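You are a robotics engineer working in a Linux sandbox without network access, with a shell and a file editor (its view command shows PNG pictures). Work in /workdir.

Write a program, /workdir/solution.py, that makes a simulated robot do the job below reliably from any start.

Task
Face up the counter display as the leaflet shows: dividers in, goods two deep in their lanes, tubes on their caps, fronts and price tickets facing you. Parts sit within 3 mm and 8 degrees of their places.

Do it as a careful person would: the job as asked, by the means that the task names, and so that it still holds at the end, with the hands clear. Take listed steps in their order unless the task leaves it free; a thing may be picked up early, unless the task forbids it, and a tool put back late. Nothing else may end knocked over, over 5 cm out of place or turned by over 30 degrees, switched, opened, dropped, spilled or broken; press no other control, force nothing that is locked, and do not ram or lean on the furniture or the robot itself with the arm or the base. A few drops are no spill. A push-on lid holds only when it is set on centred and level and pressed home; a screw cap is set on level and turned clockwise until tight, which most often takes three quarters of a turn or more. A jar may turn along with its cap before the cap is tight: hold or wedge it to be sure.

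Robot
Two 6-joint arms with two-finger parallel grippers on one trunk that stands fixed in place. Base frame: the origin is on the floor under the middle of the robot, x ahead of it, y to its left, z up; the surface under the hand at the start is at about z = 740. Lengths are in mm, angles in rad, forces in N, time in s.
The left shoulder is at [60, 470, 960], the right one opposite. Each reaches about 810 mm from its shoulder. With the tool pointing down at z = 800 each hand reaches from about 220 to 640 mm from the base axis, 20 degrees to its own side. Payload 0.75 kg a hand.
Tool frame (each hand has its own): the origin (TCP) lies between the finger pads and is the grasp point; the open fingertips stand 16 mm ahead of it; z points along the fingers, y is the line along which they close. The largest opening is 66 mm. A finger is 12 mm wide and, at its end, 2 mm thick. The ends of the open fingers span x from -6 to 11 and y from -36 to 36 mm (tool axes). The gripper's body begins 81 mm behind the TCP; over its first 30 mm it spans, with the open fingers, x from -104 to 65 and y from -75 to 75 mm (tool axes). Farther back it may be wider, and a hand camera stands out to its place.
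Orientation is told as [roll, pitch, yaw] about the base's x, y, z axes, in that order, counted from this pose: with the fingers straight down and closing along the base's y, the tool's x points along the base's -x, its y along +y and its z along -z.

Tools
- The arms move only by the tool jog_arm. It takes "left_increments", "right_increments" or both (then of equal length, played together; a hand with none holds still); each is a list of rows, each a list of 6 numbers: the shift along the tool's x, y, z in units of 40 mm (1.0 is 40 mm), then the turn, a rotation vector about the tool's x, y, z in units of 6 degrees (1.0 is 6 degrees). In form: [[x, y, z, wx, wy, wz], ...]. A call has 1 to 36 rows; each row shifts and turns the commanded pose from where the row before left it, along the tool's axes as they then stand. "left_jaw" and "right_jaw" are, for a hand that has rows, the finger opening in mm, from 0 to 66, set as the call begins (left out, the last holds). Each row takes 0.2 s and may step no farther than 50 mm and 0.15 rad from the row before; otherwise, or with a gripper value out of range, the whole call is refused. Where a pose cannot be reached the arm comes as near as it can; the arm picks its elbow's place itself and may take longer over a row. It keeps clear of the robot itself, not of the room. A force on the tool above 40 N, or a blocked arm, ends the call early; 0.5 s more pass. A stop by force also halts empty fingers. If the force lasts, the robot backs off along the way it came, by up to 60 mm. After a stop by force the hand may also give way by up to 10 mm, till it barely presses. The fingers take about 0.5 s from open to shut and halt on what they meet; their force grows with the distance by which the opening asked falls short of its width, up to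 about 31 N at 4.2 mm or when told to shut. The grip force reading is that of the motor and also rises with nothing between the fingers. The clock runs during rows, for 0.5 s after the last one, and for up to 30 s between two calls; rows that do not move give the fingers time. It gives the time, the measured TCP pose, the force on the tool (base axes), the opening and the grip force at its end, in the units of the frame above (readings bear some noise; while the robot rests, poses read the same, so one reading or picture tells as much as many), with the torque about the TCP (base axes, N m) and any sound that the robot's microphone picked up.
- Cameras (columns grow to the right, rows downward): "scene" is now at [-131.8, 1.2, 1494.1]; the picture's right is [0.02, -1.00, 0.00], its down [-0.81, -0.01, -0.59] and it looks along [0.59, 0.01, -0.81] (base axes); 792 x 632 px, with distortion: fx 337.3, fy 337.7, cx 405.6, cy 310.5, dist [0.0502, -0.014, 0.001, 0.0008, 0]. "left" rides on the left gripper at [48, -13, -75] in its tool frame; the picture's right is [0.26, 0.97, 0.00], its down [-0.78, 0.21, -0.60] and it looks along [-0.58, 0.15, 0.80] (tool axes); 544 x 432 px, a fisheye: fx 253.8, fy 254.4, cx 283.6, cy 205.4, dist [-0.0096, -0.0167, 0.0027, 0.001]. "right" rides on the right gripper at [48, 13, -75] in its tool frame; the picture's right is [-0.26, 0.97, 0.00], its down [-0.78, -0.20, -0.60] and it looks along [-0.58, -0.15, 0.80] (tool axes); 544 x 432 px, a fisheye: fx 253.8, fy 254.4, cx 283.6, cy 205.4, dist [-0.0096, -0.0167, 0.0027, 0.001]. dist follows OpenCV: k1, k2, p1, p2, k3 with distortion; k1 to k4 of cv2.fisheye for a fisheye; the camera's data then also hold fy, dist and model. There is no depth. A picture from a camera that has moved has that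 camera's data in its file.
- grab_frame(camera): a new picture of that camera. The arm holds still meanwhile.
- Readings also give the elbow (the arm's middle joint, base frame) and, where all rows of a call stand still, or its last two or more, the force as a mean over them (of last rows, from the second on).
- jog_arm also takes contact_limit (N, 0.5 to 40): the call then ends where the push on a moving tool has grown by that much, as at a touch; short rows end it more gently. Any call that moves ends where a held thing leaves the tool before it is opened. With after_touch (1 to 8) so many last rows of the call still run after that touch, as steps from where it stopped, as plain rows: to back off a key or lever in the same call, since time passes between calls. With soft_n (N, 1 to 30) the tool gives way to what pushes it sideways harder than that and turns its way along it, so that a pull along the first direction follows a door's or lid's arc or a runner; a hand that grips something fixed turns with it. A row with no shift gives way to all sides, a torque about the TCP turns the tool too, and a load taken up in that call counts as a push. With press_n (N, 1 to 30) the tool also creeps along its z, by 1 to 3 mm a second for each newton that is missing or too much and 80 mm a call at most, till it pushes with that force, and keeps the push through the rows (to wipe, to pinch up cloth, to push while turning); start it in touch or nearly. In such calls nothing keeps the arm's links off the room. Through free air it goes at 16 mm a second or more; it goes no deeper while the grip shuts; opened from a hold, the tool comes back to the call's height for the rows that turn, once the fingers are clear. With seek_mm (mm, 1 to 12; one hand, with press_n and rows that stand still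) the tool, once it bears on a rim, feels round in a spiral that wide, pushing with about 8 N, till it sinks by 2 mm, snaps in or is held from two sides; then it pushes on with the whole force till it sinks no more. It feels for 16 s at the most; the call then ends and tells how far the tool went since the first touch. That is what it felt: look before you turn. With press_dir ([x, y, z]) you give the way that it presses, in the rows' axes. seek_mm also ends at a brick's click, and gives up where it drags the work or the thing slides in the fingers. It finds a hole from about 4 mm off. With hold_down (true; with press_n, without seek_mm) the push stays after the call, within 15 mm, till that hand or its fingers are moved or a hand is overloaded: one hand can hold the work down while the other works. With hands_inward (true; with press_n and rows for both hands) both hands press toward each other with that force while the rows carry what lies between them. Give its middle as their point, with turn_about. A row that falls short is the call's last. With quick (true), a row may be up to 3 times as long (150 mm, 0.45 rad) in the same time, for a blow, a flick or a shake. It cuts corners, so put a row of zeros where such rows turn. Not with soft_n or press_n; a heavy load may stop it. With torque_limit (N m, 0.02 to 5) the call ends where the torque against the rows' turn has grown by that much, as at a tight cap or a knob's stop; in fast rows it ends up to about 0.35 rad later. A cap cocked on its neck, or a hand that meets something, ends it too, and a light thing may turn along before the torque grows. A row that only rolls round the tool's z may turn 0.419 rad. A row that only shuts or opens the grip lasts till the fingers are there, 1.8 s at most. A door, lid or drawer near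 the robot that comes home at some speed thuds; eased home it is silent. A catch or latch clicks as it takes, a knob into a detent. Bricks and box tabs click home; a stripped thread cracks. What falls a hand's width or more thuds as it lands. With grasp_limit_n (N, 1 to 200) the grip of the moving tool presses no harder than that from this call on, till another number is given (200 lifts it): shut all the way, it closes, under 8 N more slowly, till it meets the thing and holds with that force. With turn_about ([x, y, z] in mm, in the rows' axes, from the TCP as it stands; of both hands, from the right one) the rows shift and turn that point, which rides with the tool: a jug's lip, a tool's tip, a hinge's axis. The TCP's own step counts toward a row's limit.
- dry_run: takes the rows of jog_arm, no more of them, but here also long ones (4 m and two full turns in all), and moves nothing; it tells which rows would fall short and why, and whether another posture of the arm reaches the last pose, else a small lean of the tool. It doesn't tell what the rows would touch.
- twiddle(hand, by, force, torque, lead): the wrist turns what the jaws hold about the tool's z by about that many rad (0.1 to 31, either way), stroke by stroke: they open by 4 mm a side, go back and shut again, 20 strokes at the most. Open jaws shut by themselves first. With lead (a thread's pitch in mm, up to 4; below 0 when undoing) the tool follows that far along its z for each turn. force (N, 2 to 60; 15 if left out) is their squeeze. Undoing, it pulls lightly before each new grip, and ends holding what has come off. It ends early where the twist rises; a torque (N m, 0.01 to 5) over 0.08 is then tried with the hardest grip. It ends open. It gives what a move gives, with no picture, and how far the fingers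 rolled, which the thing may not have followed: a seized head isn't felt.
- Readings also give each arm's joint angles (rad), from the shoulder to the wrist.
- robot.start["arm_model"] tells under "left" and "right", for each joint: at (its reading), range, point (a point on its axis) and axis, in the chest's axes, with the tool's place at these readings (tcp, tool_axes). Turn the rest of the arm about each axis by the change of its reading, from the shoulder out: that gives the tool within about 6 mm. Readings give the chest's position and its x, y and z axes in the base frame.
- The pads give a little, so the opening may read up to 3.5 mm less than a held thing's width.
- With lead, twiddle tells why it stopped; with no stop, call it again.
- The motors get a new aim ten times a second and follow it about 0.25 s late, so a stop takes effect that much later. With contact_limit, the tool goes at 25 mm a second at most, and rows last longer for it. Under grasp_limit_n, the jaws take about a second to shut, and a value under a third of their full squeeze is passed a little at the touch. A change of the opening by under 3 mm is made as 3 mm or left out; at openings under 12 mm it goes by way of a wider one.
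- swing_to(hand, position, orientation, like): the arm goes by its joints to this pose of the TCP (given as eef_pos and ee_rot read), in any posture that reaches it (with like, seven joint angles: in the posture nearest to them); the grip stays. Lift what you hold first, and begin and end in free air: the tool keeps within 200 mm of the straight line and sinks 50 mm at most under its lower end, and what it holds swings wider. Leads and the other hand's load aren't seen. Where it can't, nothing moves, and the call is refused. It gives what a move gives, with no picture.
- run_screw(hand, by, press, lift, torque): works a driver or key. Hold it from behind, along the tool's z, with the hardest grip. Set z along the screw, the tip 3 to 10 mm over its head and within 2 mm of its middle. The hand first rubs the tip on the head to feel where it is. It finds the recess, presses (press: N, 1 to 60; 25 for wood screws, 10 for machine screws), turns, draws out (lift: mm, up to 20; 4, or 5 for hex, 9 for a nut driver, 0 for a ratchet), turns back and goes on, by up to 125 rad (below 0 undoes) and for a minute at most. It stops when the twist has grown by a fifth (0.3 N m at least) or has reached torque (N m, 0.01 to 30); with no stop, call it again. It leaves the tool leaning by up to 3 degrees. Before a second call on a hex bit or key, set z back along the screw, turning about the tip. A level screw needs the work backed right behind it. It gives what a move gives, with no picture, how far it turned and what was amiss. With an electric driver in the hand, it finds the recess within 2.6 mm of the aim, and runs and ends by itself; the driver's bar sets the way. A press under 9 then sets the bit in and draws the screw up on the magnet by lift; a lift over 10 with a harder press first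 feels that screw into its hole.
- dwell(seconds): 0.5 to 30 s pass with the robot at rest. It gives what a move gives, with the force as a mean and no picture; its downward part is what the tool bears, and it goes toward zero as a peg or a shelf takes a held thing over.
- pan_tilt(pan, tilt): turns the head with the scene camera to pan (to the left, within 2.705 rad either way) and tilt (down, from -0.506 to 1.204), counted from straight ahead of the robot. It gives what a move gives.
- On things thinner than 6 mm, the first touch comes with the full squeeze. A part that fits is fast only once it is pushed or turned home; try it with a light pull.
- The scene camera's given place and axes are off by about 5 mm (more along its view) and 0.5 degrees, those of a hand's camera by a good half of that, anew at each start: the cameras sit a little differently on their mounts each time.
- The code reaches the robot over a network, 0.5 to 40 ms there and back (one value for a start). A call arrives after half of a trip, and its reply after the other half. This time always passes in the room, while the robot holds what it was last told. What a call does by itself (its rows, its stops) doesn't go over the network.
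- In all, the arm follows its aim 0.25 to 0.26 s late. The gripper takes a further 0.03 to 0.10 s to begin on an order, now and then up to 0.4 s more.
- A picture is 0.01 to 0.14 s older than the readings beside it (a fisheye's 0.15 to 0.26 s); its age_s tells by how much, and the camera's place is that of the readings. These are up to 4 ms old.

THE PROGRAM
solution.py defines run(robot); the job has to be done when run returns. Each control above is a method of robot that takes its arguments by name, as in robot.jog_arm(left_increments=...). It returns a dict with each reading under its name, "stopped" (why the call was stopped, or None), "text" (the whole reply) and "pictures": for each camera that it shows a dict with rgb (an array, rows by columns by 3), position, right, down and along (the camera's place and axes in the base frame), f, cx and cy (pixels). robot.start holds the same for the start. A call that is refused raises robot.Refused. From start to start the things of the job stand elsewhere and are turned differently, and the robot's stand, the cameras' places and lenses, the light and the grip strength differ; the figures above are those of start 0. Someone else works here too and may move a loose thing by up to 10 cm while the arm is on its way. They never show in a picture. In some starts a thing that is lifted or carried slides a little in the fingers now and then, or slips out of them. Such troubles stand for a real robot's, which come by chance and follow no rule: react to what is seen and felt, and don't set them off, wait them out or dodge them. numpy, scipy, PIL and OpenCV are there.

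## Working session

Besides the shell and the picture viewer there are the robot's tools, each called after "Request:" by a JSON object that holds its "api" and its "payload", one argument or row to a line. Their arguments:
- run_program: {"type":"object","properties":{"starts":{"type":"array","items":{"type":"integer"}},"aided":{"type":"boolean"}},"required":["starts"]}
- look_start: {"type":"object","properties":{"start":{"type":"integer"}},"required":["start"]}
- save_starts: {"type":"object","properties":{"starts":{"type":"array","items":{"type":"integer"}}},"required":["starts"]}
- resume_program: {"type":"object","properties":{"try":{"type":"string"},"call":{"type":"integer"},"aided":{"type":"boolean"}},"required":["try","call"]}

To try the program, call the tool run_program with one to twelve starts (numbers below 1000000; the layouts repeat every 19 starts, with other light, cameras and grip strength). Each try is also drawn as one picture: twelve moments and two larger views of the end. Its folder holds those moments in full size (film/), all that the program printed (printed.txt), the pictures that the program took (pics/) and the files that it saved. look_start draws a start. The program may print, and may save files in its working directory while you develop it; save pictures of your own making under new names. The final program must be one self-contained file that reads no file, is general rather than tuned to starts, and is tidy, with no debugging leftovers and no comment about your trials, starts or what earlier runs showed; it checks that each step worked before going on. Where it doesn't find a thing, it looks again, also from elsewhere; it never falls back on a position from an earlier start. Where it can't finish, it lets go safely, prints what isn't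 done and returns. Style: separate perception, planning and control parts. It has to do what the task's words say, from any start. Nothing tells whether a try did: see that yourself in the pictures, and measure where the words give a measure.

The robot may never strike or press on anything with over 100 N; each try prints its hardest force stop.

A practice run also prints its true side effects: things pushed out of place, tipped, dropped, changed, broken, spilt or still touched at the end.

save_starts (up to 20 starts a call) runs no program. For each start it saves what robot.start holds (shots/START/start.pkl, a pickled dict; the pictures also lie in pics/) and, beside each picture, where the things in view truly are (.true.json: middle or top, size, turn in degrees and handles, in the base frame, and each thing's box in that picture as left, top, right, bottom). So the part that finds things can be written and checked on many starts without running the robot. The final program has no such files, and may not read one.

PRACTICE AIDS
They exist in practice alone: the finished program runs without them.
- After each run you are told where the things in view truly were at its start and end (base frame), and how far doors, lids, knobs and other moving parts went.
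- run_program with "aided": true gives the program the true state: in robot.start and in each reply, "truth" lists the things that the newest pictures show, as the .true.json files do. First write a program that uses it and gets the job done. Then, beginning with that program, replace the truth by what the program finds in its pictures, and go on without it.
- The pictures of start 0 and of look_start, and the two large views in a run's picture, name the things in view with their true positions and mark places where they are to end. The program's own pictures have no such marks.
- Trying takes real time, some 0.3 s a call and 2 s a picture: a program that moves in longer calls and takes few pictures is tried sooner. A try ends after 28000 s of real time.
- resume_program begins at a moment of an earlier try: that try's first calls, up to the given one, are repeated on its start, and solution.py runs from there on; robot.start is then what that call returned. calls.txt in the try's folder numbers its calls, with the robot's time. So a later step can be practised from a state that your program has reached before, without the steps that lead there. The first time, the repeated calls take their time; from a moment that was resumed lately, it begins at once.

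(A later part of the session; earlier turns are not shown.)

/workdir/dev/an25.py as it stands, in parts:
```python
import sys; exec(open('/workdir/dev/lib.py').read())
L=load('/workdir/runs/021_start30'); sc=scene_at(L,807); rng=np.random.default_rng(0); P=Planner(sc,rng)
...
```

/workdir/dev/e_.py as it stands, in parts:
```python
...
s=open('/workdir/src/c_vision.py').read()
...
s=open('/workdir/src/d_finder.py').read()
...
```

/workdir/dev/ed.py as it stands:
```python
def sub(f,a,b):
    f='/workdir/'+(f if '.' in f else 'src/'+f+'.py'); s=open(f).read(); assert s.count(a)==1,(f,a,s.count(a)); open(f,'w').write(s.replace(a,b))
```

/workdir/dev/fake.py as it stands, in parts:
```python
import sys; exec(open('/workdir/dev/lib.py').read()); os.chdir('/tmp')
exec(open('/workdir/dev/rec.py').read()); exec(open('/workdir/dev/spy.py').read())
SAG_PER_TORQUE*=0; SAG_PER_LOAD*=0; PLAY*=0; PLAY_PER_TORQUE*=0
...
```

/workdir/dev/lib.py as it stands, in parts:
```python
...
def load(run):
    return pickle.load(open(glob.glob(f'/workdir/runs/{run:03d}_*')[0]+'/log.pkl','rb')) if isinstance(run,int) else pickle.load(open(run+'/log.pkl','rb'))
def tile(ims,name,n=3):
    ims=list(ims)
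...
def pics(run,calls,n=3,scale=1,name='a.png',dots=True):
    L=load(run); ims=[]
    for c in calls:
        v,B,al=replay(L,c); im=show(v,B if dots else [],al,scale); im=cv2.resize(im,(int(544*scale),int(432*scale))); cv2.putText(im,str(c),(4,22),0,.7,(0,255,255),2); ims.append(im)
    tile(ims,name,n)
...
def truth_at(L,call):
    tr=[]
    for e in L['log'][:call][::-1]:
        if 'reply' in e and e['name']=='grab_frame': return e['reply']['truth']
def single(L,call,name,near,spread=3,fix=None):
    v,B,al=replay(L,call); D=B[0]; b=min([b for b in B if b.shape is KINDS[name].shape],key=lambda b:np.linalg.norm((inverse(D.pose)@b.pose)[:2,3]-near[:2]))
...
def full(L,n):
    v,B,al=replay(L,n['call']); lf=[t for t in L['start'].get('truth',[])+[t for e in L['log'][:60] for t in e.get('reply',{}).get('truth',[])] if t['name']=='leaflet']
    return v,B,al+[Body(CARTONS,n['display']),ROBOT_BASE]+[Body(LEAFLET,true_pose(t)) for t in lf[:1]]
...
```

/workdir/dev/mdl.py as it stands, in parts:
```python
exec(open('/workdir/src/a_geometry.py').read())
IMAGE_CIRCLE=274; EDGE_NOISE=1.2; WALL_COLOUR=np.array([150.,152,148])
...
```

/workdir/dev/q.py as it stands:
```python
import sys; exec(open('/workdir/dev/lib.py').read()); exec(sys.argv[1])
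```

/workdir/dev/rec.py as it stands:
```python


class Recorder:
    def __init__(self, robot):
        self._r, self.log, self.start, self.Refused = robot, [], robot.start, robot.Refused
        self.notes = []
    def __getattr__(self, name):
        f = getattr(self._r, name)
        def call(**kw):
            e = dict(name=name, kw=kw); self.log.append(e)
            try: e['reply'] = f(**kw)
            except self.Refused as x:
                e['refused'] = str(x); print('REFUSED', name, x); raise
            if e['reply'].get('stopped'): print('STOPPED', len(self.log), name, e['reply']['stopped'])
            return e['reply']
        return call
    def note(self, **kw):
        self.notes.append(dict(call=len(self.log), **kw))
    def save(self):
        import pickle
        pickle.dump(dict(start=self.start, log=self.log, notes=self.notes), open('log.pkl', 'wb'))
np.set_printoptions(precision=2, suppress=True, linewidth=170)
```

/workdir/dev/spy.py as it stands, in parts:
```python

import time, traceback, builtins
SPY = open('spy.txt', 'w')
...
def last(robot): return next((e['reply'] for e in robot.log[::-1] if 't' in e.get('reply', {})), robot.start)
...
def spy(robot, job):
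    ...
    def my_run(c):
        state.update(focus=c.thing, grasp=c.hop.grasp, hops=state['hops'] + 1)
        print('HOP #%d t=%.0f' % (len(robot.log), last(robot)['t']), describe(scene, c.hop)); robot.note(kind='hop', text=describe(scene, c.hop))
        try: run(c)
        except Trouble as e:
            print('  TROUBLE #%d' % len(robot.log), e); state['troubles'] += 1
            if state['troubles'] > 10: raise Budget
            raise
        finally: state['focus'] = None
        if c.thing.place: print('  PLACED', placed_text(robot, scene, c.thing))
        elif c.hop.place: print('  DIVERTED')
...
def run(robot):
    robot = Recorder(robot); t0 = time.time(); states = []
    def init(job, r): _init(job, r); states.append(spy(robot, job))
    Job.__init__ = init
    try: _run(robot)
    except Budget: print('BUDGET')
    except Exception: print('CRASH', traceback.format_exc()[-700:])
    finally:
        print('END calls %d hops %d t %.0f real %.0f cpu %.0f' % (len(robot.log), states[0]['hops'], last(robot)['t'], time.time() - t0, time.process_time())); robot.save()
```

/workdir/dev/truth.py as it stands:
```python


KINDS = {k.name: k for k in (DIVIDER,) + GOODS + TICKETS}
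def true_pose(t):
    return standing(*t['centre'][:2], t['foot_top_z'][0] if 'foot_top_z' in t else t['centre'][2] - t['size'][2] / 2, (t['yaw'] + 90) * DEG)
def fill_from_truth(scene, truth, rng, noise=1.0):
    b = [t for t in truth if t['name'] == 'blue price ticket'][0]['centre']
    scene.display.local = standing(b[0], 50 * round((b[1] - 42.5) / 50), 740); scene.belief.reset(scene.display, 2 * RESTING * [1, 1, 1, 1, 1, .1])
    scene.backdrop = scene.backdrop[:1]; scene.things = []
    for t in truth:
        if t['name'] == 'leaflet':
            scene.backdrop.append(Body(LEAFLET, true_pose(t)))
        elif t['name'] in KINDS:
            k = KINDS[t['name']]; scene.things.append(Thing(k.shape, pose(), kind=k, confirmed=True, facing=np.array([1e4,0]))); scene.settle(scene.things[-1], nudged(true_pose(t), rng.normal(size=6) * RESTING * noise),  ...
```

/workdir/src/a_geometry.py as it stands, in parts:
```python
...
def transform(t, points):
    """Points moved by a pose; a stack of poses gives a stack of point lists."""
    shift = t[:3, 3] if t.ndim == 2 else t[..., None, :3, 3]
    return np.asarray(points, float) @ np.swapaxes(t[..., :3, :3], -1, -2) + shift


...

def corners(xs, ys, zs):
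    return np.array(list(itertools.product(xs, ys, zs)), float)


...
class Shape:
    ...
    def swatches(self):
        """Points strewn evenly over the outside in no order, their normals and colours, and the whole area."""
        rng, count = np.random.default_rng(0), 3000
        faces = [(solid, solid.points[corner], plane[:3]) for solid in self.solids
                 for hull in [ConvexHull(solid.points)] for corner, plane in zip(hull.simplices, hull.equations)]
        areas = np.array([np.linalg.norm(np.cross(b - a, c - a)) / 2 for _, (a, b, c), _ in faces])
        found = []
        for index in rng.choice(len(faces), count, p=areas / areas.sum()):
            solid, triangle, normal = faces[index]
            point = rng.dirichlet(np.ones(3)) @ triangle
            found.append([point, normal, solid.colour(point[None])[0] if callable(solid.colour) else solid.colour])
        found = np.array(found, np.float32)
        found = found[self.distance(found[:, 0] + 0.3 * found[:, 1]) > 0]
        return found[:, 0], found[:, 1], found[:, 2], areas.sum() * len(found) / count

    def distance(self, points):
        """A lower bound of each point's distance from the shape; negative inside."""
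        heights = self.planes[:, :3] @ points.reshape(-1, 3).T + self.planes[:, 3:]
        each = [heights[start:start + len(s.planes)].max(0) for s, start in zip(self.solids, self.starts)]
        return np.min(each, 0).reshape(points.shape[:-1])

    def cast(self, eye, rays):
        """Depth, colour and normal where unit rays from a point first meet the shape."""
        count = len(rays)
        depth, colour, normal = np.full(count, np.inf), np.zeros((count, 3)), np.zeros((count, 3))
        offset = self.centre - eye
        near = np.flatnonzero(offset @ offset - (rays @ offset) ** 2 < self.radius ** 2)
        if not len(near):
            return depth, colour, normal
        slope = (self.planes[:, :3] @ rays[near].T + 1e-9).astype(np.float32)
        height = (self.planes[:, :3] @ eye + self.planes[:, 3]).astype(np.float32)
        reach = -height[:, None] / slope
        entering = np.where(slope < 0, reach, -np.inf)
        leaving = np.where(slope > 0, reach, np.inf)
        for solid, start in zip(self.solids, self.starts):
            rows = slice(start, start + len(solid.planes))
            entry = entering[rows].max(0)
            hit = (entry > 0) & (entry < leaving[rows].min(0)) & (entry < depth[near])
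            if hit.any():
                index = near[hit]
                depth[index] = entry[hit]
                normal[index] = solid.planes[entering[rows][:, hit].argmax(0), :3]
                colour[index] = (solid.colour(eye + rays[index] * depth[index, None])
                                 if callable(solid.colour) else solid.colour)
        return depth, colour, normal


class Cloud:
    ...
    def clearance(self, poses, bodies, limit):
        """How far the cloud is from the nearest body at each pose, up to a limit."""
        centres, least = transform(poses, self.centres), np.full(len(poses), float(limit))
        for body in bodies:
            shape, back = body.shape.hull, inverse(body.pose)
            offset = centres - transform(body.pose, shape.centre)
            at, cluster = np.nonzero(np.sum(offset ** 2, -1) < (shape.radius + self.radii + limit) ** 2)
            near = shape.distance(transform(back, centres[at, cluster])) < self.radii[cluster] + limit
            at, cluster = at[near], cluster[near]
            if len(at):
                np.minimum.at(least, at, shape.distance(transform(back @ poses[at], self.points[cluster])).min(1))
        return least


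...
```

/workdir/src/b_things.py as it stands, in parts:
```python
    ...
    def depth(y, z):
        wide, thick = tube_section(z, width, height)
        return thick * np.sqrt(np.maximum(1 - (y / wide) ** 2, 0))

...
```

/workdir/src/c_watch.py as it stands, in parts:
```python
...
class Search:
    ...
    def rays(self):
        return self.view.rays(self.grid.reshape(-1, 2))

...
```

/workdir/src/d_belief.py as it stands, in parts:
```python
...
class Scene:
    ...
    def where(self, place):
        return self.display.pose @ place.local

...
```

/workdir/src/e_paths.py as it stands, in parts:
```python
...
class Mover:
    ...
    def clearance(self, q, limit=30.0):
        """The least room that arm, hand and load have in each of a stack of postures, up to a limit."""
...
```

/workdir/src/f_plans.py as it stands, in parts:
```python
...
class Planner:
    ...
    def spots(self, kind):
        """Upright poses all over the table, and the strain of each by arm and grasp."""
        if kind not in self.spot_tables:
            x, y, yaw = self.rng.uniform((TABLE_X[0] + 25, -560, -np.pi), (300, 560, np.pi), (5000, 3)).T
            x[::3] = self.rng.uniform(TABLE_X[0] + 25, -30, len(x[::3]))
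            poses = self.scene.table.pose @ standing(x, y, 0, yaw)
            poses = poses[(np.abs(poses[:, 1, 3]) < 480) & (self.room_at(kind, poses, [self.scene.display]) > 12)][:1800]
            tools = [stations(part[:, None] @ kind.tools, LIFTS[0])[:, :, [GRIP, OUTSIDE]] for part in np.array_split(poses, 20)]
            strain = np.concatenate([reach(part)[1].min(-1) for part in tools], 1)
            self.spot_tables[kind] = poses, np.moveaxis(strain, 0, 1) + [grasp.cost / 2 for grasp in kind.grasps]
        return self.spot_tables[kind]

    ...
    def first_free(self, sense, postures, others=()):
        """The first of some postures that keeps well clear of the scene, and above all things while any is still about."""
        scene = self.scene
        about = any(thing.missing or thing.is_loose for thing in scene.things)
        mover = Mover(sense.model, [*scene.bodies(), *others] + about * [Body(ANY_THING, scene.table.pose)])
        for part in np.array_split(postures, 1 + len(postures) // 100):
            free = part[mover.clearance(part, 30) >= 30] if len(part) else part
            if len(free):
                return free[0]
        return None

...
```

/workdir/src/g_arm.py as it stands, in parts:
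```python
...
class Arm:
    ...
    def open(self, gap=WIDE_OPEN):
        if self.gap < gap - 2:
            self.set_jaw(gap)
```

Request:
{"api": "run_program", "payload": {
  "starts": [31,32,33,34,35,36,37,38,40,45],
  "aided": true
}}

```text
start 31: the program ran to its end; ended at 2460 s after 1127 calls; force stops 0; side effects: none; picture: runs/022_start31/film.png
truly, at the start (base frame, mm): lane divider middle [293.0, 123.0, 767.0], turned -30.0 degrees; lane divider middle [269.0, -79.0, 767.0], turned -10.0 degrees; lane divider middle [353.0, -407.0, 767.0], turned -43.0 degrees; orange tube middle [355.0, 231.0, 835.0], turned -100.0 degrees; orange tube middle [516.0, -398.0, 835.0], turned -169.0 degrees; orange price ticket middle [358.0, -228.0, 770.0], turned -90.0 degrees; navy tube middle [614.0, -267.0, 840.0], turned -142.0 degrees; navy tube middle [516.0, 379.0, 840.0], turned -115.0 degrees; blue price ticket middle [358.0, -58.0, 770.0], turned -90.0 degrees; white tube middle [503.0, 199.0, 825.0], turned 145.0 degrees; white tube middle [422.0, -287.0, 825.0], turned 98.0 degrees; white price ticket middle [358.0, 27.0, 770.0], turned -90.0 degrees; green serum box middle [400.0, -171.0, 807.0], turned -173.0 degrees; green serum box middle [660.0, 168.0, 807.0], turned 140.0 degrees; green price ticket middle [358.0, -143.0, 770.0], turned -90.0 degrees
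truly, at the end (base frame, mm): lane divider middle [526.0, -100.0, 787.0], turned -90.0 degrees; lane divider middle [526.0, -180.0, 787.0], turned -90.0 degrees; lane divider middle [526.0, -20.0, 787.0], turned -90.0 degrees; orange tube middle [550.0, 18.0, 865.0], turned -91.0 degrees; orange tube middle [493.0, 20.0, 865.0], turned -90.0 degrees; orange price ticket middle [440.0, 21.0, 784.0], turned -90.0 degrees; navy tube middle [494.0, -60.0, 870.0], turned -89.0 degrees; navy tube middle [552.0, -59.0, 870.0], turned -85.0 degrees; blue price ticket middle [440.0, -61.0, 784.0], turned -90.0 degrees; white tube middle [493.0, -140.0, 855.0], turned -90.0 degrees; white tube middle [551.0, -139.0, 855.0], turned -90.0 degrees; white price ticket middle [440.0, -140.0, 784.0], turned -90.0 degrees; green serum box middle [550.0, -220.0, 837.0], turned -90.0 degrees; green serum box middle [495.0, -220.0, 837.0], turned -90.0 degrees; green price ticket middle [440.0, -221.0, 784.0], turned -90.0 degrees
Trying anew, for the right arm did not get there.
The display is faced up.
END calls 1127 hops 25 t 2460 real 2927 cpu 570

start 32: the program ran to its end; ended at 2116 s after 927 calls; force stops 0; side effects: none; picture: runs/022_start32/film.png
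truly, at the start (base frame, mm): lane divider middle [455.0, 200.0, 767.0], turned -17.0 degrees; lane divider middle [328.0, 69.0, 767.0], turned -31.0 degrees; lane divider middle [370.0, -185.0, 767.0], turned 178.0 degrees; orange tube middle [526.0, 473.0, 835.0], turned 123.0 degrees; orange tube middle [559.0, -200.0, 835.0], turned -109.0 degrees; orange price ticket middle [408.0, -78.0, 770.0], turned -90.0 degrees; navy tube middle [379.0, -327.0, 840.0], turned 45.0 degrees; navy tube middle [583.0, 269.0, 840.0], turned -125.0 degrees; blue price ticket middle [408.0, 92.0, 770.0], turned -90.0 degrees; white tube middle [682.0, 284.0, 825.0], turned -162.0 degrees; white tube middle [496.0, -311.0, 825.0], turned 21.0 degrees; white price ticket middle [408.0, 177.0, 770.0], turned -90.0 degrees; green serum box middle [538.0, -462.0, 807.0], turned -175.0 degrees; green serum box middle [346.0, 481.0, 807.0], turned -149.0 degrees; green price ticket middle [408.0, 7.0, 770.0], turned -90.0 degrees
truly, at the end (base frame, mm): lane divider middle [575.0, 50.0, 787.0], turned 90.0 degrees; lane divider middle [576.0, 129.0, 787.0], turned -90.0 degrees; lane divider middle [576.0, -29.0, 787.0], turned -90.0 degrees; orange tube middle [601.0, 170.0, 865.0], turned -90.0 degrees; orange tube middle [543.0, 168.0, 865.0], turned -90.0 degrees; orange price ticket middle [490.0, 169.0, 784.0], turned -91.0 degrees; navy tube middle [545.0, 89.0, 870.0], turned -90.0 degrees; navy tube middle [602.0, 91.0, 870.0], turned -90.0 degrees; blue price ticket middle [490.0, 90.0, 784.0], turned -90.0 degrees; white tube middle [600.0, 10.0, 855.0], turned -90.0 degrees; white tube middle [543.0, 11.0, 855.0], turned -89.0 degrees; white price ticket middle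 [490.0, 11.0, 784.0], turned -90.0 degrees; green serum box middle [601.0, -70.0, 837.0], turned -90.0 degrees; green serum box middle [545.0, -70.0, 837.0], turned -90.0 degrees; green price ticket middle [490.0, -70.0, 784.0], turned -90.0 degrees
The display is faced up.
END calls 927 hops 24 t 2116 real 2537 cpu 463

start 33: the program ran to its end; ended at 2253 s after 981 calls; force stops 0; side effects: none; picture: runs/022_start33/film.png
truly, at the start (base frame, mm): lane divider middle [537.0, 406.0, 767.0], turned 130.0 degrees; lane divider middle [291.0, 81.0, 767.0], turned 25.0 degrees; lane divider middle [365.0, -164.0, 767.0], turned -166.0 degrees; orange tube middle [353.0, 437.0, 835.0], turned -172.0 degrees; orange tube middle [621.0, -229.0, 835.0], turned 38.0 degrees; orange price ticket middle [358.0, -28.0, 770.0], turned -90.0 degrees; navy tube middle [497.0, -350.0, 840.0], turned -27.0 degrees; navy tube middle [285.0, 573.0, 840.0], turned 114.0 degrees; blue price ticket middle [358.0, 142.0, 770.0], turned -90.0 degrees; white tube middle [699.0, 302.0, 825.0], turned 31.0 degrees; white tube middle [643.0, -80.0, 825.0], turned -113.0 degrees; white price ticket middle [358.0, 227.0, 770.0], turned -90.0 degrees; green serum box middle [360.0, -301.0, 807.0], turned 75.0 degrees; green serum box middle [482.0, 584.0, 807.0], turned 166.0 degrees; green price ticket middle [358.0, 57.0, 770.0], turned -90.0 degrees
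truly, at the end (base frame, mm): lane divider middle [525.0, 180.0, 787.0], turned 90.0 degrees; lane divider middle [526.0, 100.0, 787.0], turned -90.0 degrees; lane divider middle [526.0, 20.0, 787.0], turned -90.0 degrees; orange tube middle [552.0, 220.0, 865.0], turned -89.0 degrees; orange tube middle [493.0, 219.0, 865.0], turned -90.0 degrees; orange price ticket middle [440.0, 220.0, 784.0], turned -90.0 degrees; navy tube middle [494.0, 141.0, 870.0], turned -90.0 degrees; navy tube middle [549.0, 139.0, 870.0], turned -91.0 degrees; blue price ticket middle [440.0, 140.0, 784.0], turned -90.0 degrees; white tube middle [550.0, 61.0, 855.0], turned -89.0 degrees; white tube middle [492.0, 60.0, 855.0], turned -88.0 degrees; white price ticket middle [440.0, 60.0, 784.0], turned -90.0 degrees; green serum box middle [495.0, -19.0, 837.0], turned -90.0 degrees; green serum box middle [551.0, -20.0, 837.0], turned -90.0 degrees; green price ticket middle [440.0, -20.0, 784.0], turned -90.0 degrees
Trying anew, for the white tube has moved.
The display is faced up.
END calls 981 hops 23 t 2253 real 2641 cpu 488

start 34: the program ran to its end; ended at 2171 s after 965 calls; force stops 0; side effects: none; picture: runs/022_start34/film.png
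truly, at the start (base frame, mm): lane divider middle [290.0, 235.0, 767.0], turned 151.0 degrees; lane divider middle [285.0, -36.0, 767.0], turned 151.0 degrees; lane divider middle [407.0, 74.0, 767.0], turned 6.0 degrees; orange tube middle [610.0, 348.0, 835.0], turned -36.0 degrees; orange tube middle [640.0, -167.0, 835.0], turned 59.0 degrees; orange price ticket middle [358.0, -28.0, 770.0], turned -90.0 degrees; navy tube middle [370.0, -192.0, 840.0], turned 68.0 degrees; navy tube middle [608.0, 478.0, 840.0], turned 30.0 degrees; blue price ticket middle [358.0, 142.0, 770.0], turned -90.0 degrees; white tube middle [444.0, 414.0, 825.0], turned -75.0 degrees; white tube middle [638.0, -2.0, 825.0], turned 75.0 degrees; white price ticket middle [358.0, 227.0, 770.0], turned -90.0 degrees; green serum box middle [352.0, -297.0, 807.0], turned 145.0 degrees; green serum box middle [420.0, 512.0, 807.0], turned -89.0 degrees; green price ticket middle [358.0, 57.0, 770.0], turned -90.0 degrees
truly, at the end (base frame, mm): lane divider middle [525.0, 100.0, 787.0], turned 90.0 degrees; lane divider middle [526.0, 180.0, 787.0], turned -90.0 degrees; lane divider middle [525.0, 20.0, 787.0], turned 90.0 degrees; orange tube middle [551.0, 220.0, 865.0], turned -91.0 degrees; orange tube middle [494.0, 219.0, 865.0], turned -89.0 degrees; orange price ticket middle [440.0, 219.0, 784.0], turned -90.0 degrees; navy tube middle [493.0, 139.0, 870.0], turned -90.0 degrees; navy tube middle [552.0, 140.0, 870.0], turned -90.0 degrees; blue price ticket middle [440.0, 140.0, 784.0], turned -90.0 degrees; white tube middle [549.0, 59.0, 855.0], turned -90.0 degrees; white tube middle [495.0, 59.0, 855.0], turned -90.0 degrees; white price ticket middle [440.0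, 60.0, 784.0], turned -90.0 degrees; green serum box middle [495.0, -20.0, 837.0], turned -90.0 degrees; green serum box middle [551.0, -19.0, 837.0], turned -90.0 degrees; green price ticket middle [440.0, -21.0, 784.0], turned -90.0 degrees
STOPPED 407 jog_arm stopped in row 6 (right hand): the held thing left the tool; the commanded pose is now the measured one
Trying anew, for the right arm was stopped: stopped in row 6 (right hand): the held thing left the tool; the commanded pose is now the measured one.
STOPPED 686 jog_arm stopped in row 7 (left hand): the arm was blocked; the commanded pose is now the measured one
Trying anew, for the left arm was stopped: stopped in row 7 (left hand): the arm was blocked; the commanded pose is now the measured one.
Trying anew, for the left arm did not get there.
The display is faced up.
END calls 965 hops 22 t 2171 real 2523 cpu 426

start 35: the program did not end by itself; ended at 550 s after 252 calls; force stops 0; side effects: none; picture: runs/022_start35/film.png
truly, at the start (base frame, mm): lane divider middle [298.0, 219.0, 767.0], turned 6.0 degrees; lane divider middle [322.0, -135.0, 767.0], turned 115.0 degrees; lane divider middle [444.0, -175.0, 767.0], turned 133.0 degrees; orange tube middle [314.0, 369.0, 835.0], turned -160.0 degrees; orange tube middle [596.0, -304.0, 835.0], turned 139.0 degrees; orange price ticket middle [358.0, -28.0, 770.0], turned -90.0 degrees; navy tube middle [570.0, -151.0, 840.0], turned 98.0 degrees; navy tube middle [461.0, 425.0, 840.0], turned -9.0 degrees; blue price ticket middle [358.0, 142.0, 770.0], turned -90.0 degrees; white tube middle [680.0, 372.0, 825.0], turned 145.0 degrees; white tube middle [299.0, -284.0, 825.0], turned 45.0 degrees; white price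 ticket middle [358.0, 227.0, 770.0], turned -90.0 degrees; green serum box middle [393.0, -302.0, 807.0], turned 141.0 degrees; green serum box middle [410.0, 513.0, 807.0], turned 157.0 degrees; green price ticket middle [358.0, 57.0, 770.0], turned -90.0 degrees
truly, at the end (base frame, mm): lane divider middle [526.0, 180.0, 787.0], turned -90.0 degrees; lane divider middle [526.0, 99.0, 787.0], turned -90.0 degrees; lane divider middle [526.0, 19.0, 787.0], turned -90.0 degrees; orange tube middle [549.0, 220.0, 865.0], turned -90.0 degrees; orange tube middle [596.0, -304.0, 835.0], turned 139.0 degrees; orange price ticket middle [358.0, -28.0, 770.0], turned -90.0 degrees; navy tube middle [570.0, -151.0, 840.0], turned 98.0 degrees; navy tube middle [461.0, 425.0, 840.0], turned -9.0 degrees; blue price ticket middle [358.0, 142.0, 770.0], turned -90.0 degrees; white tube middle [680.0, 372.0, 825.0], turned 145.0 degrees; white tube middle [299.0, -284.0, 825.0], turned 45.0 degrees; white price ticket middle [358.0, 227.0, 770.0], turned -90.0 degrees; green serum box middle [393.0, -302.0, 807.0], turned 141.0 degrees; green serum box middle [410.0, 513.0, 807.0], turned 157.0 degrees; green price ticket middle [358.0, 57.0, 770.0], turned -90.0 degrees; leaflet middle [761.0, 73.0, 873.0], turned -79.0 degrees

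start 36: the program did not end by itself; ended at 1504 s after 678 calls; force stops 0; side effects: none; picture: runs/022_start36/film.png
truly, at the start (base frame, mm): lane divider middle [312.0, 258.0, 767.0], turned 19.0 degrees; lane divider middle [430.0, -134.0, 767.0], turned 138.0 degrees; lane divider middle [401.0, 97.0, 767.0], turned -4.0 degrees; orange tube middle [341.0, 373.0, 835.0], turned -106.0 degrees; orange tube middle [529.0, -292.0, 835.0], turned 121.0 degrees; orange price ticket middle [358.0, -28.0, 770.0], turned -90.0 degrees; navy tube middle [683.0, -354.0, 840.0], turned 24.0 degrees; navy tube middle [329.0, 500.0, 840.0], turned -40.0 degrees; blue price ticket middle [358.0, 142.0, 770.0], turned -90.0 degrees; white tube middle [716.0, 352.0, 825.0], turned -56.0 degrees; white tube middle [316.0, -196.0, 825.0], turned 19.0 degrees; white price ticket middle [358.0, 227.0, 770.0], turned -90.0 degrees; green serum box middle [400.0, -285.0, 807.0], turned -122.0 degrees; green serum box middle [504.0, 530.0, 807.0], turned 113.0 degrees; green price ticket middle [358.0, 57.0, 770.0], turned -90.0 degrees; leaflet middle [749.0, 49.0, 873.0], turned -108.0 degrees
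truly, at the end (base frame, mm): lane divider middle [525.0, 180.0, 787.0], turned 90.0 degrees; lane divider middle [526.0, 20.0, 787.0], turned -90.0 degrees; lane divider middle [526.0, 100.0, 787.0], turned -90.0 degrees; orange tube middle [551.0, 220.0, 865.0], turned -89.0 degrees; orange tube middle [529.0, -292.0, 835.0], turned 121.0 degrees; orange price ticket middle [358.0, -28.0, 770.0], turned -90.0 degrees; navy tube middle [495.0, 139.0, 870.0], turned -90.0 degrees; navy tube middle [550.0, 140.0, 870.0], turned -90.0 degrees; blue price ticket middle [358.0, 142.0, 770.0], turned -90.0 degrees; white tube middle [552.0, 60.0, 855.0], turned -90.0 degrees; white tube middle [494.0, 59.0, 855.0], turned -90.0 degrees; white price ticket middle [358.0, 227.0, 770.0], turned -90.0 degrees; green serum box middle [551.0, -20.0, 837.0], turned -90.0 degrees; green serum box middle [494.0, -20.0, 837.0], turned -90.0 degrees; green price ticket middle [358.0, 57.0, 770.0], turned -90.0 degrees; leaflet middle [749.0, 49.0, 873.0], turned -108.0 degrees

start 37: the program did not end by itself; ended at 1205 s after 535 calls; force stops 0; side effects: none; picture: runs/022_start37/film.png
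truly, at the start (base frame, mm): lane divider middle [274.0, -5.0, 767.0], turned -168.0 degrees; lane divider middle [284.0, -185.0, 767.0], turned 22.0 degrees; lane divider middle [497.0, -513.0, 767.0], turned -11.0 degrees; orange tube middle [524.0, 86.0, 835.0], turned 6.0 degrees; orange tube middle [340.0, -585.0, 835.0], turned 46.0 degrees; orange price ticket middle [358.0, -278.0, 770.0], turned -90.0 degrees; navy tube middle [540.0, -412.0, 840.0], turned -7.0 degrees; navy tube middle [377.0, 185.0, 840.0], turned 25.0 degrees; blue price ticket middle [358.0, -108.0, 770.0], turned -90.0 degrees; white tube middle [629.0, 65.0, 825.0], turned -135.0 degrees; white tube middle [422.0, -396.0, 825.0], turned -141.0 degrees; white price ticket middle [358.0, -23.0, 770.0], turned -90.0 degrees; green serum box middle [285.0, -397.0, 807.0], turned -105.0 degrees; green serum box middle [352.0, 339.0, 807.0], turned 106.0 degrees; green price ticket middle [358.0, -193.0, 770.0], turned -90.0 degrees
truly, at the end (base frame, mm): lane divider middle [526.0, -149.0, 787.0], turned 90.0 degrees; lane divider middle [526.0, -69.0, 787.0], turned 90.0 degrees; lane divider middle [526.0, -230.0, 787.0], turned 90.0 degrees; orange tube middle [550.0, -30.0, 865.0], turned -90.0 degrees; orange tube middle [340.0, -585.0, 835.0], turned 46.0 degrees; orange price ticket middle [358.0, -278.0, 770.0], turned -90.0 degrees; navy tube middle [550.0, -109.0, 870.0], turned -90.0 degrees; navy tube middle [493.0, -110.0, 870.0], turned -90.0 degrees; blue price ticket middle [358.0, -108.0, 770.0], turned -90.0 degrees; white tube middle [629.0, 65.0, 825.0], turned -135.0 degrees; white tube middle [550.0, -190.0, 855.0], turned -90.0 degrees; white price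 ticket middle [358.0, -23.0, 770.0], turned -90.0 degrees; green serum box middle [552.0, -270.0, 837.0], turned -90.0 degrees; green serum box middle [494.0, -270.0, 837.0], turned -90.0 degrees; green price ticket middle [358.0, -193.0, 770.0], turned -90.0 degrees; leaflet middle [810.0, -145.0, 873.0], turned -94.0 degrees

start 38: the program ran to its end; ended at 2162 s after 915 calls; force stops 0; side effects: none; picture: runs/022_start38/film.png
truly, at the start (base frame, mm): lane divider middle [340.0, 142.0, 767.0], turned -6.0 degrees; lane divider middle [328.0, -76.0, 767.0], turned 135.0 degrees; lane divider middle [402.0, -354.0, 767.0], turned -23.0 degrees; orange tube middle [466.0, 238.0, 835.0], turned 28.0 degrees; orange tube middle [606.0, -459.0, 835.0], turned -111.0 degrees; orange price ticket middle [408.0, -178.0, 770.0], turned -90.0 degrees; navy tube middle [506.0, -303.0, 840.0], turned -92.0 degrees; navy tube middle [384.0, 434.0, 840.0], turned -134.0 degrees; blue price ticket middle [408.0, -8.0, 770.0], turned -90.0 degrees; white tube middle [346.0, 316.0, 825.0], turned -166.0 degrees; white tube middle [499.0, -456.0, 825.0], turned 97.0 degrees; white price ticket middle [408.0, 77.0, 770.0], turned -90.0 degrees; green serum box middle [591.0, -327.0, 807.0], turned -168.0 degrees; green serum box middle [612.0, 288.0, 807.0], turned 22.0 degrees; green price ticket middle [408.0, -93.0, 770.0], turned -90.0 degrees
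truly, at the end (base frame, mm): lane divider middle [575.0, 30.0, 787.0], turned -90.0 degrees; lane divider middle [575.0, -130.0, 787.0], turned -90.0 degrees; lane divider middle [576.0, -50.0, 787.0], turned -90.0 degrees; orange tube middle [601.0, 70.0, 865.0], turned -89.0 degrees; orange tube middle [543.0, 69.0, 865.0], turned -90.0 degrees; orange price ticket middle [490.0, 70.0, 784.0], turned -90.0 degrees; navy tube middle [600.0, -10.0, 870.0], turned -90.0 degrees; navy tube middle [545.0, -10.0, 870.0], turned -91.0 degrees; blue price ticket middle [490.0, -10.0, 784.0], turned -90.0 degrees; white tube middle [543.0, -89.0, 855.0], turned -89.0 degrees; white tube middle [601.0, -89.0, 855.0], turned -91.0 degrees; white price ticket middle [490.0, -91.0, 784.0], turned -90.0 degrees; green serum box middle [601.0, -170.0, 837.0], turned -90.0 degrees; green serum box middle [546.0, -170.0, 837.0], turned -90.0 degrees; green price ticket middle [490.0, -170.0, 784.0], turned -90.0 degrees
Trying anew, for the orange tube has moved.
The display is faced up.
END calls 915 hops 24 t 2162 real 2539 cpu 457

start 40: the program did not end by itself; ended at 838 s after 363 calls; force stops 0; side effects: none; picture: runs/022_start40/film.png
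truly, at the start (base frame, mm): lane divider middle [436.0, 228.0, 767.0], turned -149.0 degrees; lane divider middle [401.0, -83.0, 767.0], turned -160.0 degrees; lane divider middle [307.0, -414.0, 767.0], turned 69.0 degrees; orange tube middle [488.0, 101.0, 835.0], turned -68.0 degrees; orange tube middle [423.0, -591.0, 835.0], turned 34.0 degrees; orange price ticket middle [358.0, -278.0, 770.0], turned -90.0 degrees; navy tube middle [586.0, -344.0, 840.0], turned -131.0 degrees; navy tube middle [311.0, 129.0, 840.0], turned -23.0 degrees; blue price ticket middle [358.0, -108.0, 770.0], turned -90.0 degrees; white tube middle [413.0, 346.0, 825.0], turned 69.0 degrees; white tube middle [551.0, -432.0, 825.0], turned -8.0 degrees; white price ticket middle [358.0, -23.0, 770.0], turned -90.0 degrees; green serum box middle [465.0, -403.0, 807.0], turned -104.0 degrees; green serum box middle [671.0, 195.0, 807.0], turned -48.0 degrees; green price ticket middle [358.0, -193.0, 770.0], turned -90.0 degrees
truly, at the end (base frame, mm): lane divider middle [525.0, -70.0, 787.0], turned -90.0 degrees; lane divider middle [525.0, -150.0, 787.0], turned 90.0 degrees; lane divider middle [525.0, -231.0, 787.0], turned 90.0 degrees; orange tube middle [551.0, -30.0, 865.0], turned -89.0 degrees; orange tube middle [423.0, -591.0, 835.0], turned 34.0 degrees; orange price ticket middle [358.0, -278.0, 770.0], turned -90.0 degrees; navy tube middle [586.0, -344.0, 840.0], turned -131.0 degrees; navy tube middle [551.0, -109.0, 870.0], turned -88.0 degrees; blue price ticket middle [358.0, -108.0, 770.0], turned -90.0 degrees; white tube middle [413.0, 346.0, 825.0], turned 69.0 degrees; white tube middle [551.0, -432.0, 825.0], turned -8.0 degrees; white price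 ticket middle [358.0, -23.0, 770.0], turned -90.0 degrees; green serum box middle [552.0, -269.0, 837.0], turned -90.0 degrees; green serum box middle [671.0, 195.0, 807.0], turned -48.0 degrees; green price ticket middle [358.0, -193.0, 770.0], turned -90.0 degrees; leaflet middle [791.0, -167.0, 873.0], turned -77.0 degrees

start 45: the program ran to its end; ended at 2149 s after 899 calls; force stops 0; side effects: none; picture: runs/022_start45/film.png
truly, at the start (base frame, mm): lane divider middle [407.0, -48.0, 767.0], turned -170.0 degrees; lane divider middle [305.0, -153.0, 767.0], turned -1.0 degrees; lane divider middle [308.0, -427.0, 767.0], turned 4.0 degrees; orange tube middle [420.0, 177.0, 835.0], turned -123.0 degrees; orange tube middle [667.0, -560.0, 835.0], turned 36.0 degrees; orange price ticket middle [358.0, -428.0, 770.0], turned -90.0 degrees; navy tube middle [618.0, -336.0, 840.0], turned 8.0 degrees; navy tube middle [574.0, 149.0, 840.0], turned -134.0 degrees; blue price ticket middle [358.0, -258.0, 770.0], turned -90.0 degrees; white tube middle [316.0, -34.0, 825.0], turned 61.0 degrees; white tube middle [447.0, -568.0, 825.0], turned -34.0 degrees; white price ticket middle [358.0, -173.0, 770.0], turned -90.0 degrees; green serum box middle [669.0, -418.0, 807.0], turned 80.0 degrees; green serum box middle [604.0, -5.0, 807.0], turned -122.0 degrees; green price ticket middle [358.0, -343.0, 770.0], turned -90.0 degrees
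truly, at the end (base frame, mm): lane divider middle [526.0, -380.0, 787.0], turned 90.0 degrees; lane divider middle [526.0, -220.0, 787.0], turned 90.0 degrees; lane divider middle [526.0, -300.0, 787.0], turned 90.0 degrees; orange tube middle [493.0, -179.0, 865.0], turned -89.0 degrees; orange tube middle [550.0, -180.0, 865.0], turned -90.0 degrees; orange price ticket middle [440.0, -181.0, 784.0], turned -90.0 degrees; navy tube middle [494.0, -261.0, 870.0], turned -90.0 degrees; navy tube middle [550.0, -260.0, 870.0], turned -89.0 degrees; blue price ticket middle [440.0, -260.0, 784.0], turned -90.0 degrees; white tube middle [493.0, -340.0, 855.0], turned -90.0 degrees; white tube middle [550.0, -339.0, 855.0], turned -89.0 degrees; white price ticket middle [440.0, -340.0, 784.0], turned -90.0 degrees; green serum box middle [494.0, -420.0, 837.0], turned -90.0 degrees; green serum box middle [552.0, -421.0, 837.0], turned -90.0 degrees; green price ticket middle [440.0, -420.0, 784.0], turned -90.0 degrees
The display is faced up.
END calls 899 hops 23 t 2149 real 2574 cpu 507
```

```bash
cd /workdir; for s in 35 36 37 40; do echo == $s; ls -la runs/022_start$s | head -12; tail -3 runs/022_start$s/printed.txt; tail -4 runs/022_start$s/spy.txt | cut -c1-200; tail -2 runs/022_start$s/calls.txt | cut -c1-200; done; free -g; ls -la runs/022_start31
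```

```text
== 35
total 1264
drwxr-xr-x  4 agent agent    4096 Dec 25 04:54 .
drwxr-xr-x 63 agent agent    4096 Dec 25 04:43 ..
-rw-r--r--  1 agent agent    5185 Jan  1  1970 calls.txt
drwxr-xr-x  2 agent agent    4096 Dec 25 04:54 film
-rw-r--r--  1 agent agent 1102876 Jan  1  1970 film.png
drwxr-xr-x  2 agent agent   12288 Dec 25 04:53 pics
-rw-r--r--  1 agent agent       0 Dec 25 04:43 printed.txt
-rw-r--r--  1 agent agent  142892 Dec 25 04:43 solution.py
-rw-r--r--  1 agent agent   11176 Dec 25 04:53 spy.txt
  #249 r d 0.5/0.1 [D84 *ot91] err -0.0 0.3 0.0 yaw -0.5 tilt 0/0.2 at 192.4 120.3 30.0 3.4s
  #251 l d 0.6/0.1 [D75 *ot74] err -0.0 0.3 0.1 yaw -0.5 tilt 0/0.2 at 192.4 120.3 30.1 1.9s
  #252 r d 0.3/0.0 [D84 *ot91] err -0.1 0.4 0.0 yaw -0.5 tilt 0/0.2 at 192.4 120.4 30.0 2.8s
  PLACED believed -1.3 0.4 0.0 -1/0 true -1.3 0.0 0.0 0/0
251 548.8 s grab_frame
252 549.5 s grab_frame
== 36
total 1296
drwxr-xr-x  4 agent agent    4096 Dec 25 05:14 .
drwxr-xr-x 63 agent agent    4096 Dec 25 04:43 ..
-rw-r--r--  1 agent agent   14394 Jan  1  1970 calls.txt
drwxr-xr-x  2 agent agent    4096 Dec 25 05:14 film
-rw-r--r--  1 agent agent 1091176 Jan  1  1970 film.png
drwxr-xr-x  2 agent agent   20480 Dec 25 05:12 pics
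-rw-r--r--  1 agent agent       0 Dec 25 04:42 printed.txt
-rw-r--r--  1 agent agent  142892 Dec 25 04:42 solution.py
-rw-r--r--  1 agent agent   30950 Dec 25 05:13 spy.txt
  #675 r d 0.1/0.0 [D87 *nt88] err -0.4 -0.2 -0.0 yaw -0.3 tilt 0/0.2 at 138.0 38.8 30.0 1.2s
  #677 l d 0.3/0.0 [D92 *nt61] err -0.5 -0.2 -0.0 yaw -0.3 tilt 0/0.2 at 137.9 38.9 30.0 2.5s
  #678 r d 0.1/0.0 [D86 *nt88] err -0.5 -0.1 -0.0 yaw -0.3 tilt 0/0.2 at 137.9 38.9 30.0 1.0s
  PLACED believed 1.1 -1.1 -0.0 -0/0 true 1.6 -1.0 0.0 0/0
677 1502.3 s grab_frame
678 1503.8 s grab_frame
== 37
total 1268
drwxr-xr-x  4 agent agent    4096 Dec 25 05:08 .
drwxr-xr-x 63 agent agent    4096 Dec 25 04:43 ..
-rw-r--r--  1 agent agent   11280 Jan  1  1970 calls.txt
drwxr-xr-x  2 agent agent    4096 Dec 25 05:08 film
-rw-r--r--  1 agent agent 1069388 Jan  1  1970 film.png
drwxr-xr-x  2 agent agent   20480 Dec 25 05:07 pics
-rw-r--r--  1 agent agent       0 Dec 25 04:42 printed.txt
-rw-r--r--  1 agent agent  142892 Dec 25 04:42 solution.py
-rw-r--r--  1 agent agent   26353 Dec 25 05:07 spy.txt
  #532 l d 0.2/0.0 [D90 *gsb68] err 0.2 -0.4 0.5 yaw 0.1 tilt 0/0.2 at 136.2 -120.4 30.0 1.3s
  #534 r d 0.3/0.1 [D81 *gsb92] err -0.0 -0.4 0.5 yaw 0.1 tilt 0/0.2 at 136.0 -120.4 30.0 2.1s
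  #535 l d 0.1/0.0 [D89 *gsb75 ld50] err -0.1 -0.4 0.5 yaw 0.1 tilt 0/0.2 at 135.9 -120.4 30.0 2.6s
  PLACED believed -0.9 -0.4 -0.0 0/0 true -0.8 0.0 -0.5 0/0
534 1204.1 s grab_frame
535 1205.2 s grab_frame
== 40
total 1248
drwxr-xr-x  4 agent agent    4096 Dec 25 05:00 .
drwxr-xr-x 63 agent agent    4096 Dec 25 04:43 ..
-rw-r--r--  1 agent agent    7532 Jan  1  1970 calls.txt
drwxr-xr-x  2 agent agent    4096 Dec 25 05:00 film
-rw-r--r--  1 agent agent 1077193 Jan  1  1970 film.png
drwxr-xr-x  2 agent agent   12288 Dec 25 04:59 pics
-rw-r--r--  1 agent agent       0 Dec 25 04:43 printed.txt
-rw-r--r--  1 agent agent  142892 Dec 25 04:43 solution.py
-rw-r--r--  1 agent agent   16851 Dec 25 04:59 spy.txt
  #360 r d 0.3/0.1 [D87 *ot90] err -0.8 0.4 0.0 yaw -1.6 tilt 0/0.3 at 193.6 120.4 30.0 2.5s
  #362 l d 0.1/0.1 [D83 *ot58] err -0.9 0.4 0.0 yaw -1.4 tilt 0/0.3 at 193.5 120.4 30.0 1.4s
  #363 r d 0.2/0.0 [D88 *ot92] err -0.8 0.4 0.0 yaw -1.4 tilt 0/0.3 at 193.6 120.4 30.0 1.5s
  PLACED believed -0.1 0.4 0.0 -0/0 true 0.7 0.0 0.0 1/0
362 837.1 s grab_frame
363 838.1 s grab_frame
               total        used        free      shared  buff/cache   available
Mem:               3           0           3           0           0           3
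Swap:              0           0           0
total 311220
drwxr-xr-x  4 agent agent      4096 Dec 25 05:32 .
drwxr-xr-x 63 agent agent      4096 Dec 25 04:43 ..
-rw-r--r--  1 agent agent     24401 Jan  1  1970 calls.txt
drwxr-xr-x  2 agent agent      4096 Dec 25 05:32 film
-rw-r--r--  1 agent agent    974035 Jan  1  1970 film.png
-rw-r--r--  1 agent agent 317430208 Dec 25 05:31 log.pkl
drwxr-xr-x  2 agent agent     32768 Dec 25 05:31 pics
-rw-r--r--  1 agent agent       123 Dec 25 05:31 printed.txt
-rw-r--r--  1 agent agent    142892 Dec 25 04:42 solution.py
-rw-r--r--  1 agent agent     52892 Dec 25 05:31 spy.txt
```

```bash
cd /workdir && ls runs/022_start31/pics | head -8; python dev/q.py "
L=load('/workdir/runs/022_start31')
for i,e in enumerate(L['log'][:30],1):
    for c,p in e.get('reply',{}).get('pictures',{}).items():
        f=glob.glob('/workdir/runs/022_start31/pics/%03d_%s.*g'%(i,c)); print(i,e['name'],c,f, f and np.abs(cv2.imread(f[0])[:,:,::-1].astype(int)-p['rgb']).max())
" | head -12; ls runs/022_start31/pics | wc -l; grep -c grab runs/022_start31/calls.txt
```

```text
000_left.json
000_left.png
000_right.json
000_right.png
000_scene.json
000_scene.png
008_scene.json
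008_scene.png
6 grab_frame scene [] []
8 grab_frame left [] []
11 grab_frame right [] []
13 grab_frame right [] []
15 grab_frame right ['/workdir/runs/022_start31/pics/015_right.png'] 169
17 grab_frame right [] []
19 grab_frame right [] []
21 grab_frame right ['/workdir/runs/022_start31/pics/021_right.png'] 185
24 grab_frame left [] []
26 grab_frame left [] []
28 grab_frame left [] []
30 grab_frame left [] []
822
408
```

```bash
cd /workdir && cat > /tmp/e3.py <<'EOF'
from ed import sub
sub('a_geometry','''def corners(xs, ys, zs):''','''def batches(values, size=2000):
    """An array in parts small enough to be worked on with little memory."""
    return np.array_split(values, 1 + len(values) // size)


def corners(xs, ys, zs):''')
sub('a_geometry','''        heights = self.planes[:, :3] @ points.reshape(-1, 3).T + self.planes[:, 3:]
        each = [heights[start:start + len(s.planes)].max(0) for s, start in zip(self.solids, self.starts)]
        return np.min(each, 0).reshape(points.shape[:-1])
''','''        found = []
        for part in batches(points.reshape(-1, 3)):
            heights = self.planes[:, :3] @ part.T + self.planes[:, 3:]
            found.append(np.min([heights[start:start + len(s.planes)].max(0) for s, start in zip(self.solids, self.starts)], 0))
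        return np.concatenate(found).reshape(points.shape[:-1])
''')
sub('a_geometry','''        near = np.flatnonzero(offset @ offset - (rays @ offset) ** 2 < self.radius ** 2)
        if not len(near):
            return depth, colour, normal
        slope = (self.planes[:, :3] @ rays[near].T + 1e-9).astype(np.float32)
        height = (self.planes[:, :3] @ eye + self.planes[:, 3]).astype(np.float32)
        reach = -height[:, None] / slope
        entering = np.where(slope < 0, reach, -np.inf)
        leaving = np.where(slope > 0, reach, np.inf)
        for solid, start in zip(self.solids, self.starts):
            rows = slice(start, start + len(solid.planes))
            entry = entering[rows].max(0)
            hit = (entry > 0) & (entry < leaving[rows].min(0)) & (entry < depth[near])
            if hit.any():
                index = near[hit]
                depth[index] = entry[hit]
                normal[index] = solid.planes[entering[rows][:, hit].argmax(0), :3]
                colour[index] = (solid.colour(eye + rays[index] * depth[index, None])
                                 if callable(solid.colour) else solid.colour)
''','''        height = (self.planes[:, :3] @ eye + self.planes[:, 3]).astype(np.float32)
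        for near in filter(len, batches(np.flatnonzero(offset @ offset - (rays @ offset) ** 2 < self.radius ** 2))):
            slope = (self.planes[:, :3] @ rays[near].T + 1e-9).astype(np.float32)
            reach = -height[:, None] / slope
            entering = np.where(slope < 0, reach, -np.inf)
            leaving = np.where(slope > 0, reach, np.inf)
            for solid, start in zip(self.solids, self.starts):
                rows = slice(start, start + len(solid.planes))
                entry = entering[rows].max(0)
                hit = (entry > 0) & (entry < leaving[rows].min(0)) & (entry < depth[near])
                if hit.any():
                    index = near[hit]
                    depth[index] = entry[hit]
                    normal[index] = solid.planes[entering[rows][:, hit].argmax(0), :3]
                    colour[index] = (solid.colour(eye + rays[index] * depth[index, None])
                                     if callable(solid.colour) else solid.colour)
''')
sub('a_geometry','''        centres, least = transform(poses, self.centres), np.full(len(poses), float(limit))
''','''        if len(poses) > 400:
            return np.concatenate([self.clearance(part, bodies, limit) for part in batches(poses, 400)])
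        centres, least = transform(poses, self.centres), np.full(len(poses), float(limit))
''')
sub('f_plans','for part in np.array_split(poses, 20)]','for part in batches(poses, 90)]')
sub('f_plans','for part in np.array_split(postures, 1 + len(postures) // 100):','for part in batches(postures, 100):')
sub('dev/rec.py','''            return e['reply']
''','''            r = e['reply']
            if r.get('pictures'):
                e['reply'] = dict(r, pictures={})
                for c, p in r['pictures'].items():
                    with open('pics.bin', 'ab') as f_: at = f_.tell(); f_.write(np.ascontiguousarray(p['rgb'], np.uint8).tobytes())
                    e['reply']['pictures'][c] = dict(p, rgb=(at, p['rgb'].shape))
            return r
''')
sub('dev/lib.py','''    return pickle.load(open(glob.glob(f'/workdir/runs/{run:03d}_*')[0]+'/log.pkl','rb')) if isinstance(run,int) else pickle.load(open(run+'/log.pkl','rb'))
''','''    run=glob.glob(f'/workdir/runs/{run:03d}_*')[0] if isinstance(run,int) else run if run[0]=='/' else '/workdir/runs/'+run
    L=pickle.load(open(run+'/log.pkl','rb'))
    if os.path.exists(run+'/pics.bin'):
        mm=np.memmap(run+'/pics.bin',np.uint8,'r')
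        for e in L['log']:
            for p in e.get('reply',{}).get('pictures',{}).values(): at,sh=p['rgb']; p['rgb']=mm[at:at+np.prod(sh)].reshape(sh)
    return L
''')
sub('dev/spy.py',"finally: state['focus'] = None","finally: state['focus'] = None; robot.save()")
sub('dev/spy.py',"""real %.0f cpu %.0f' % (len(robot.log), states[0]['hops'], last(robot)['t'], time.time() - t0, time.process_time()))""","""real %.0f cpu %.0f MB %d' % (len(robot.log), states[0]['hops'], last(robot)['t'], time.time() - t0, time.process_time(), resource.getrusage(0).ru_maxrss >> 10))""")
sub('dev/spy.py',"import time, traceback, builtins","import time, traceback, builtins, resource")
EOF
PYTHONPATH=dev python /tmp/e3.py; export OMP_NUM_THREADS=1 OPENBLAS_NUM_THREADS=1; (python -u dev/mem.py 16 > /tmp/a.txt 2>&1 & python -u dev/mem.py 2 > /tmp/b.txt 2>&1; wait); cat /tmp/a.txt /tmp/b.txt
```

```text
base rss 141
MEM Mover clearance 153 161
MEM Planner next_hop 153 161
MEM Planner spots 161 183
MEM Planner relay 161 183
MEM Planner next_hop 161 183
MEM Planner spots 185 240
MEM Planner relay 185 240
MEM Planner next_hop 185 240
MEM Mover route 241 275
Trying anew, for the left arm finds no free way.
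The display is faced up.
END calls 589 hops 29 t 1762 real 119 cpu 118 MB 275
peak rss 275
base rss 142
MEM Planner spots 161 183
MEM Planner relay 161 183
MEM Planner next_hop 161 183
MEM Planner spots 185 241
MEM Planner relay 185 241
MEM Planner next_hop 185 241
The display is faced up.
END calls 515 hops 24 t 1540 real 91 cpu 91 MB 244
peak rss 244
```

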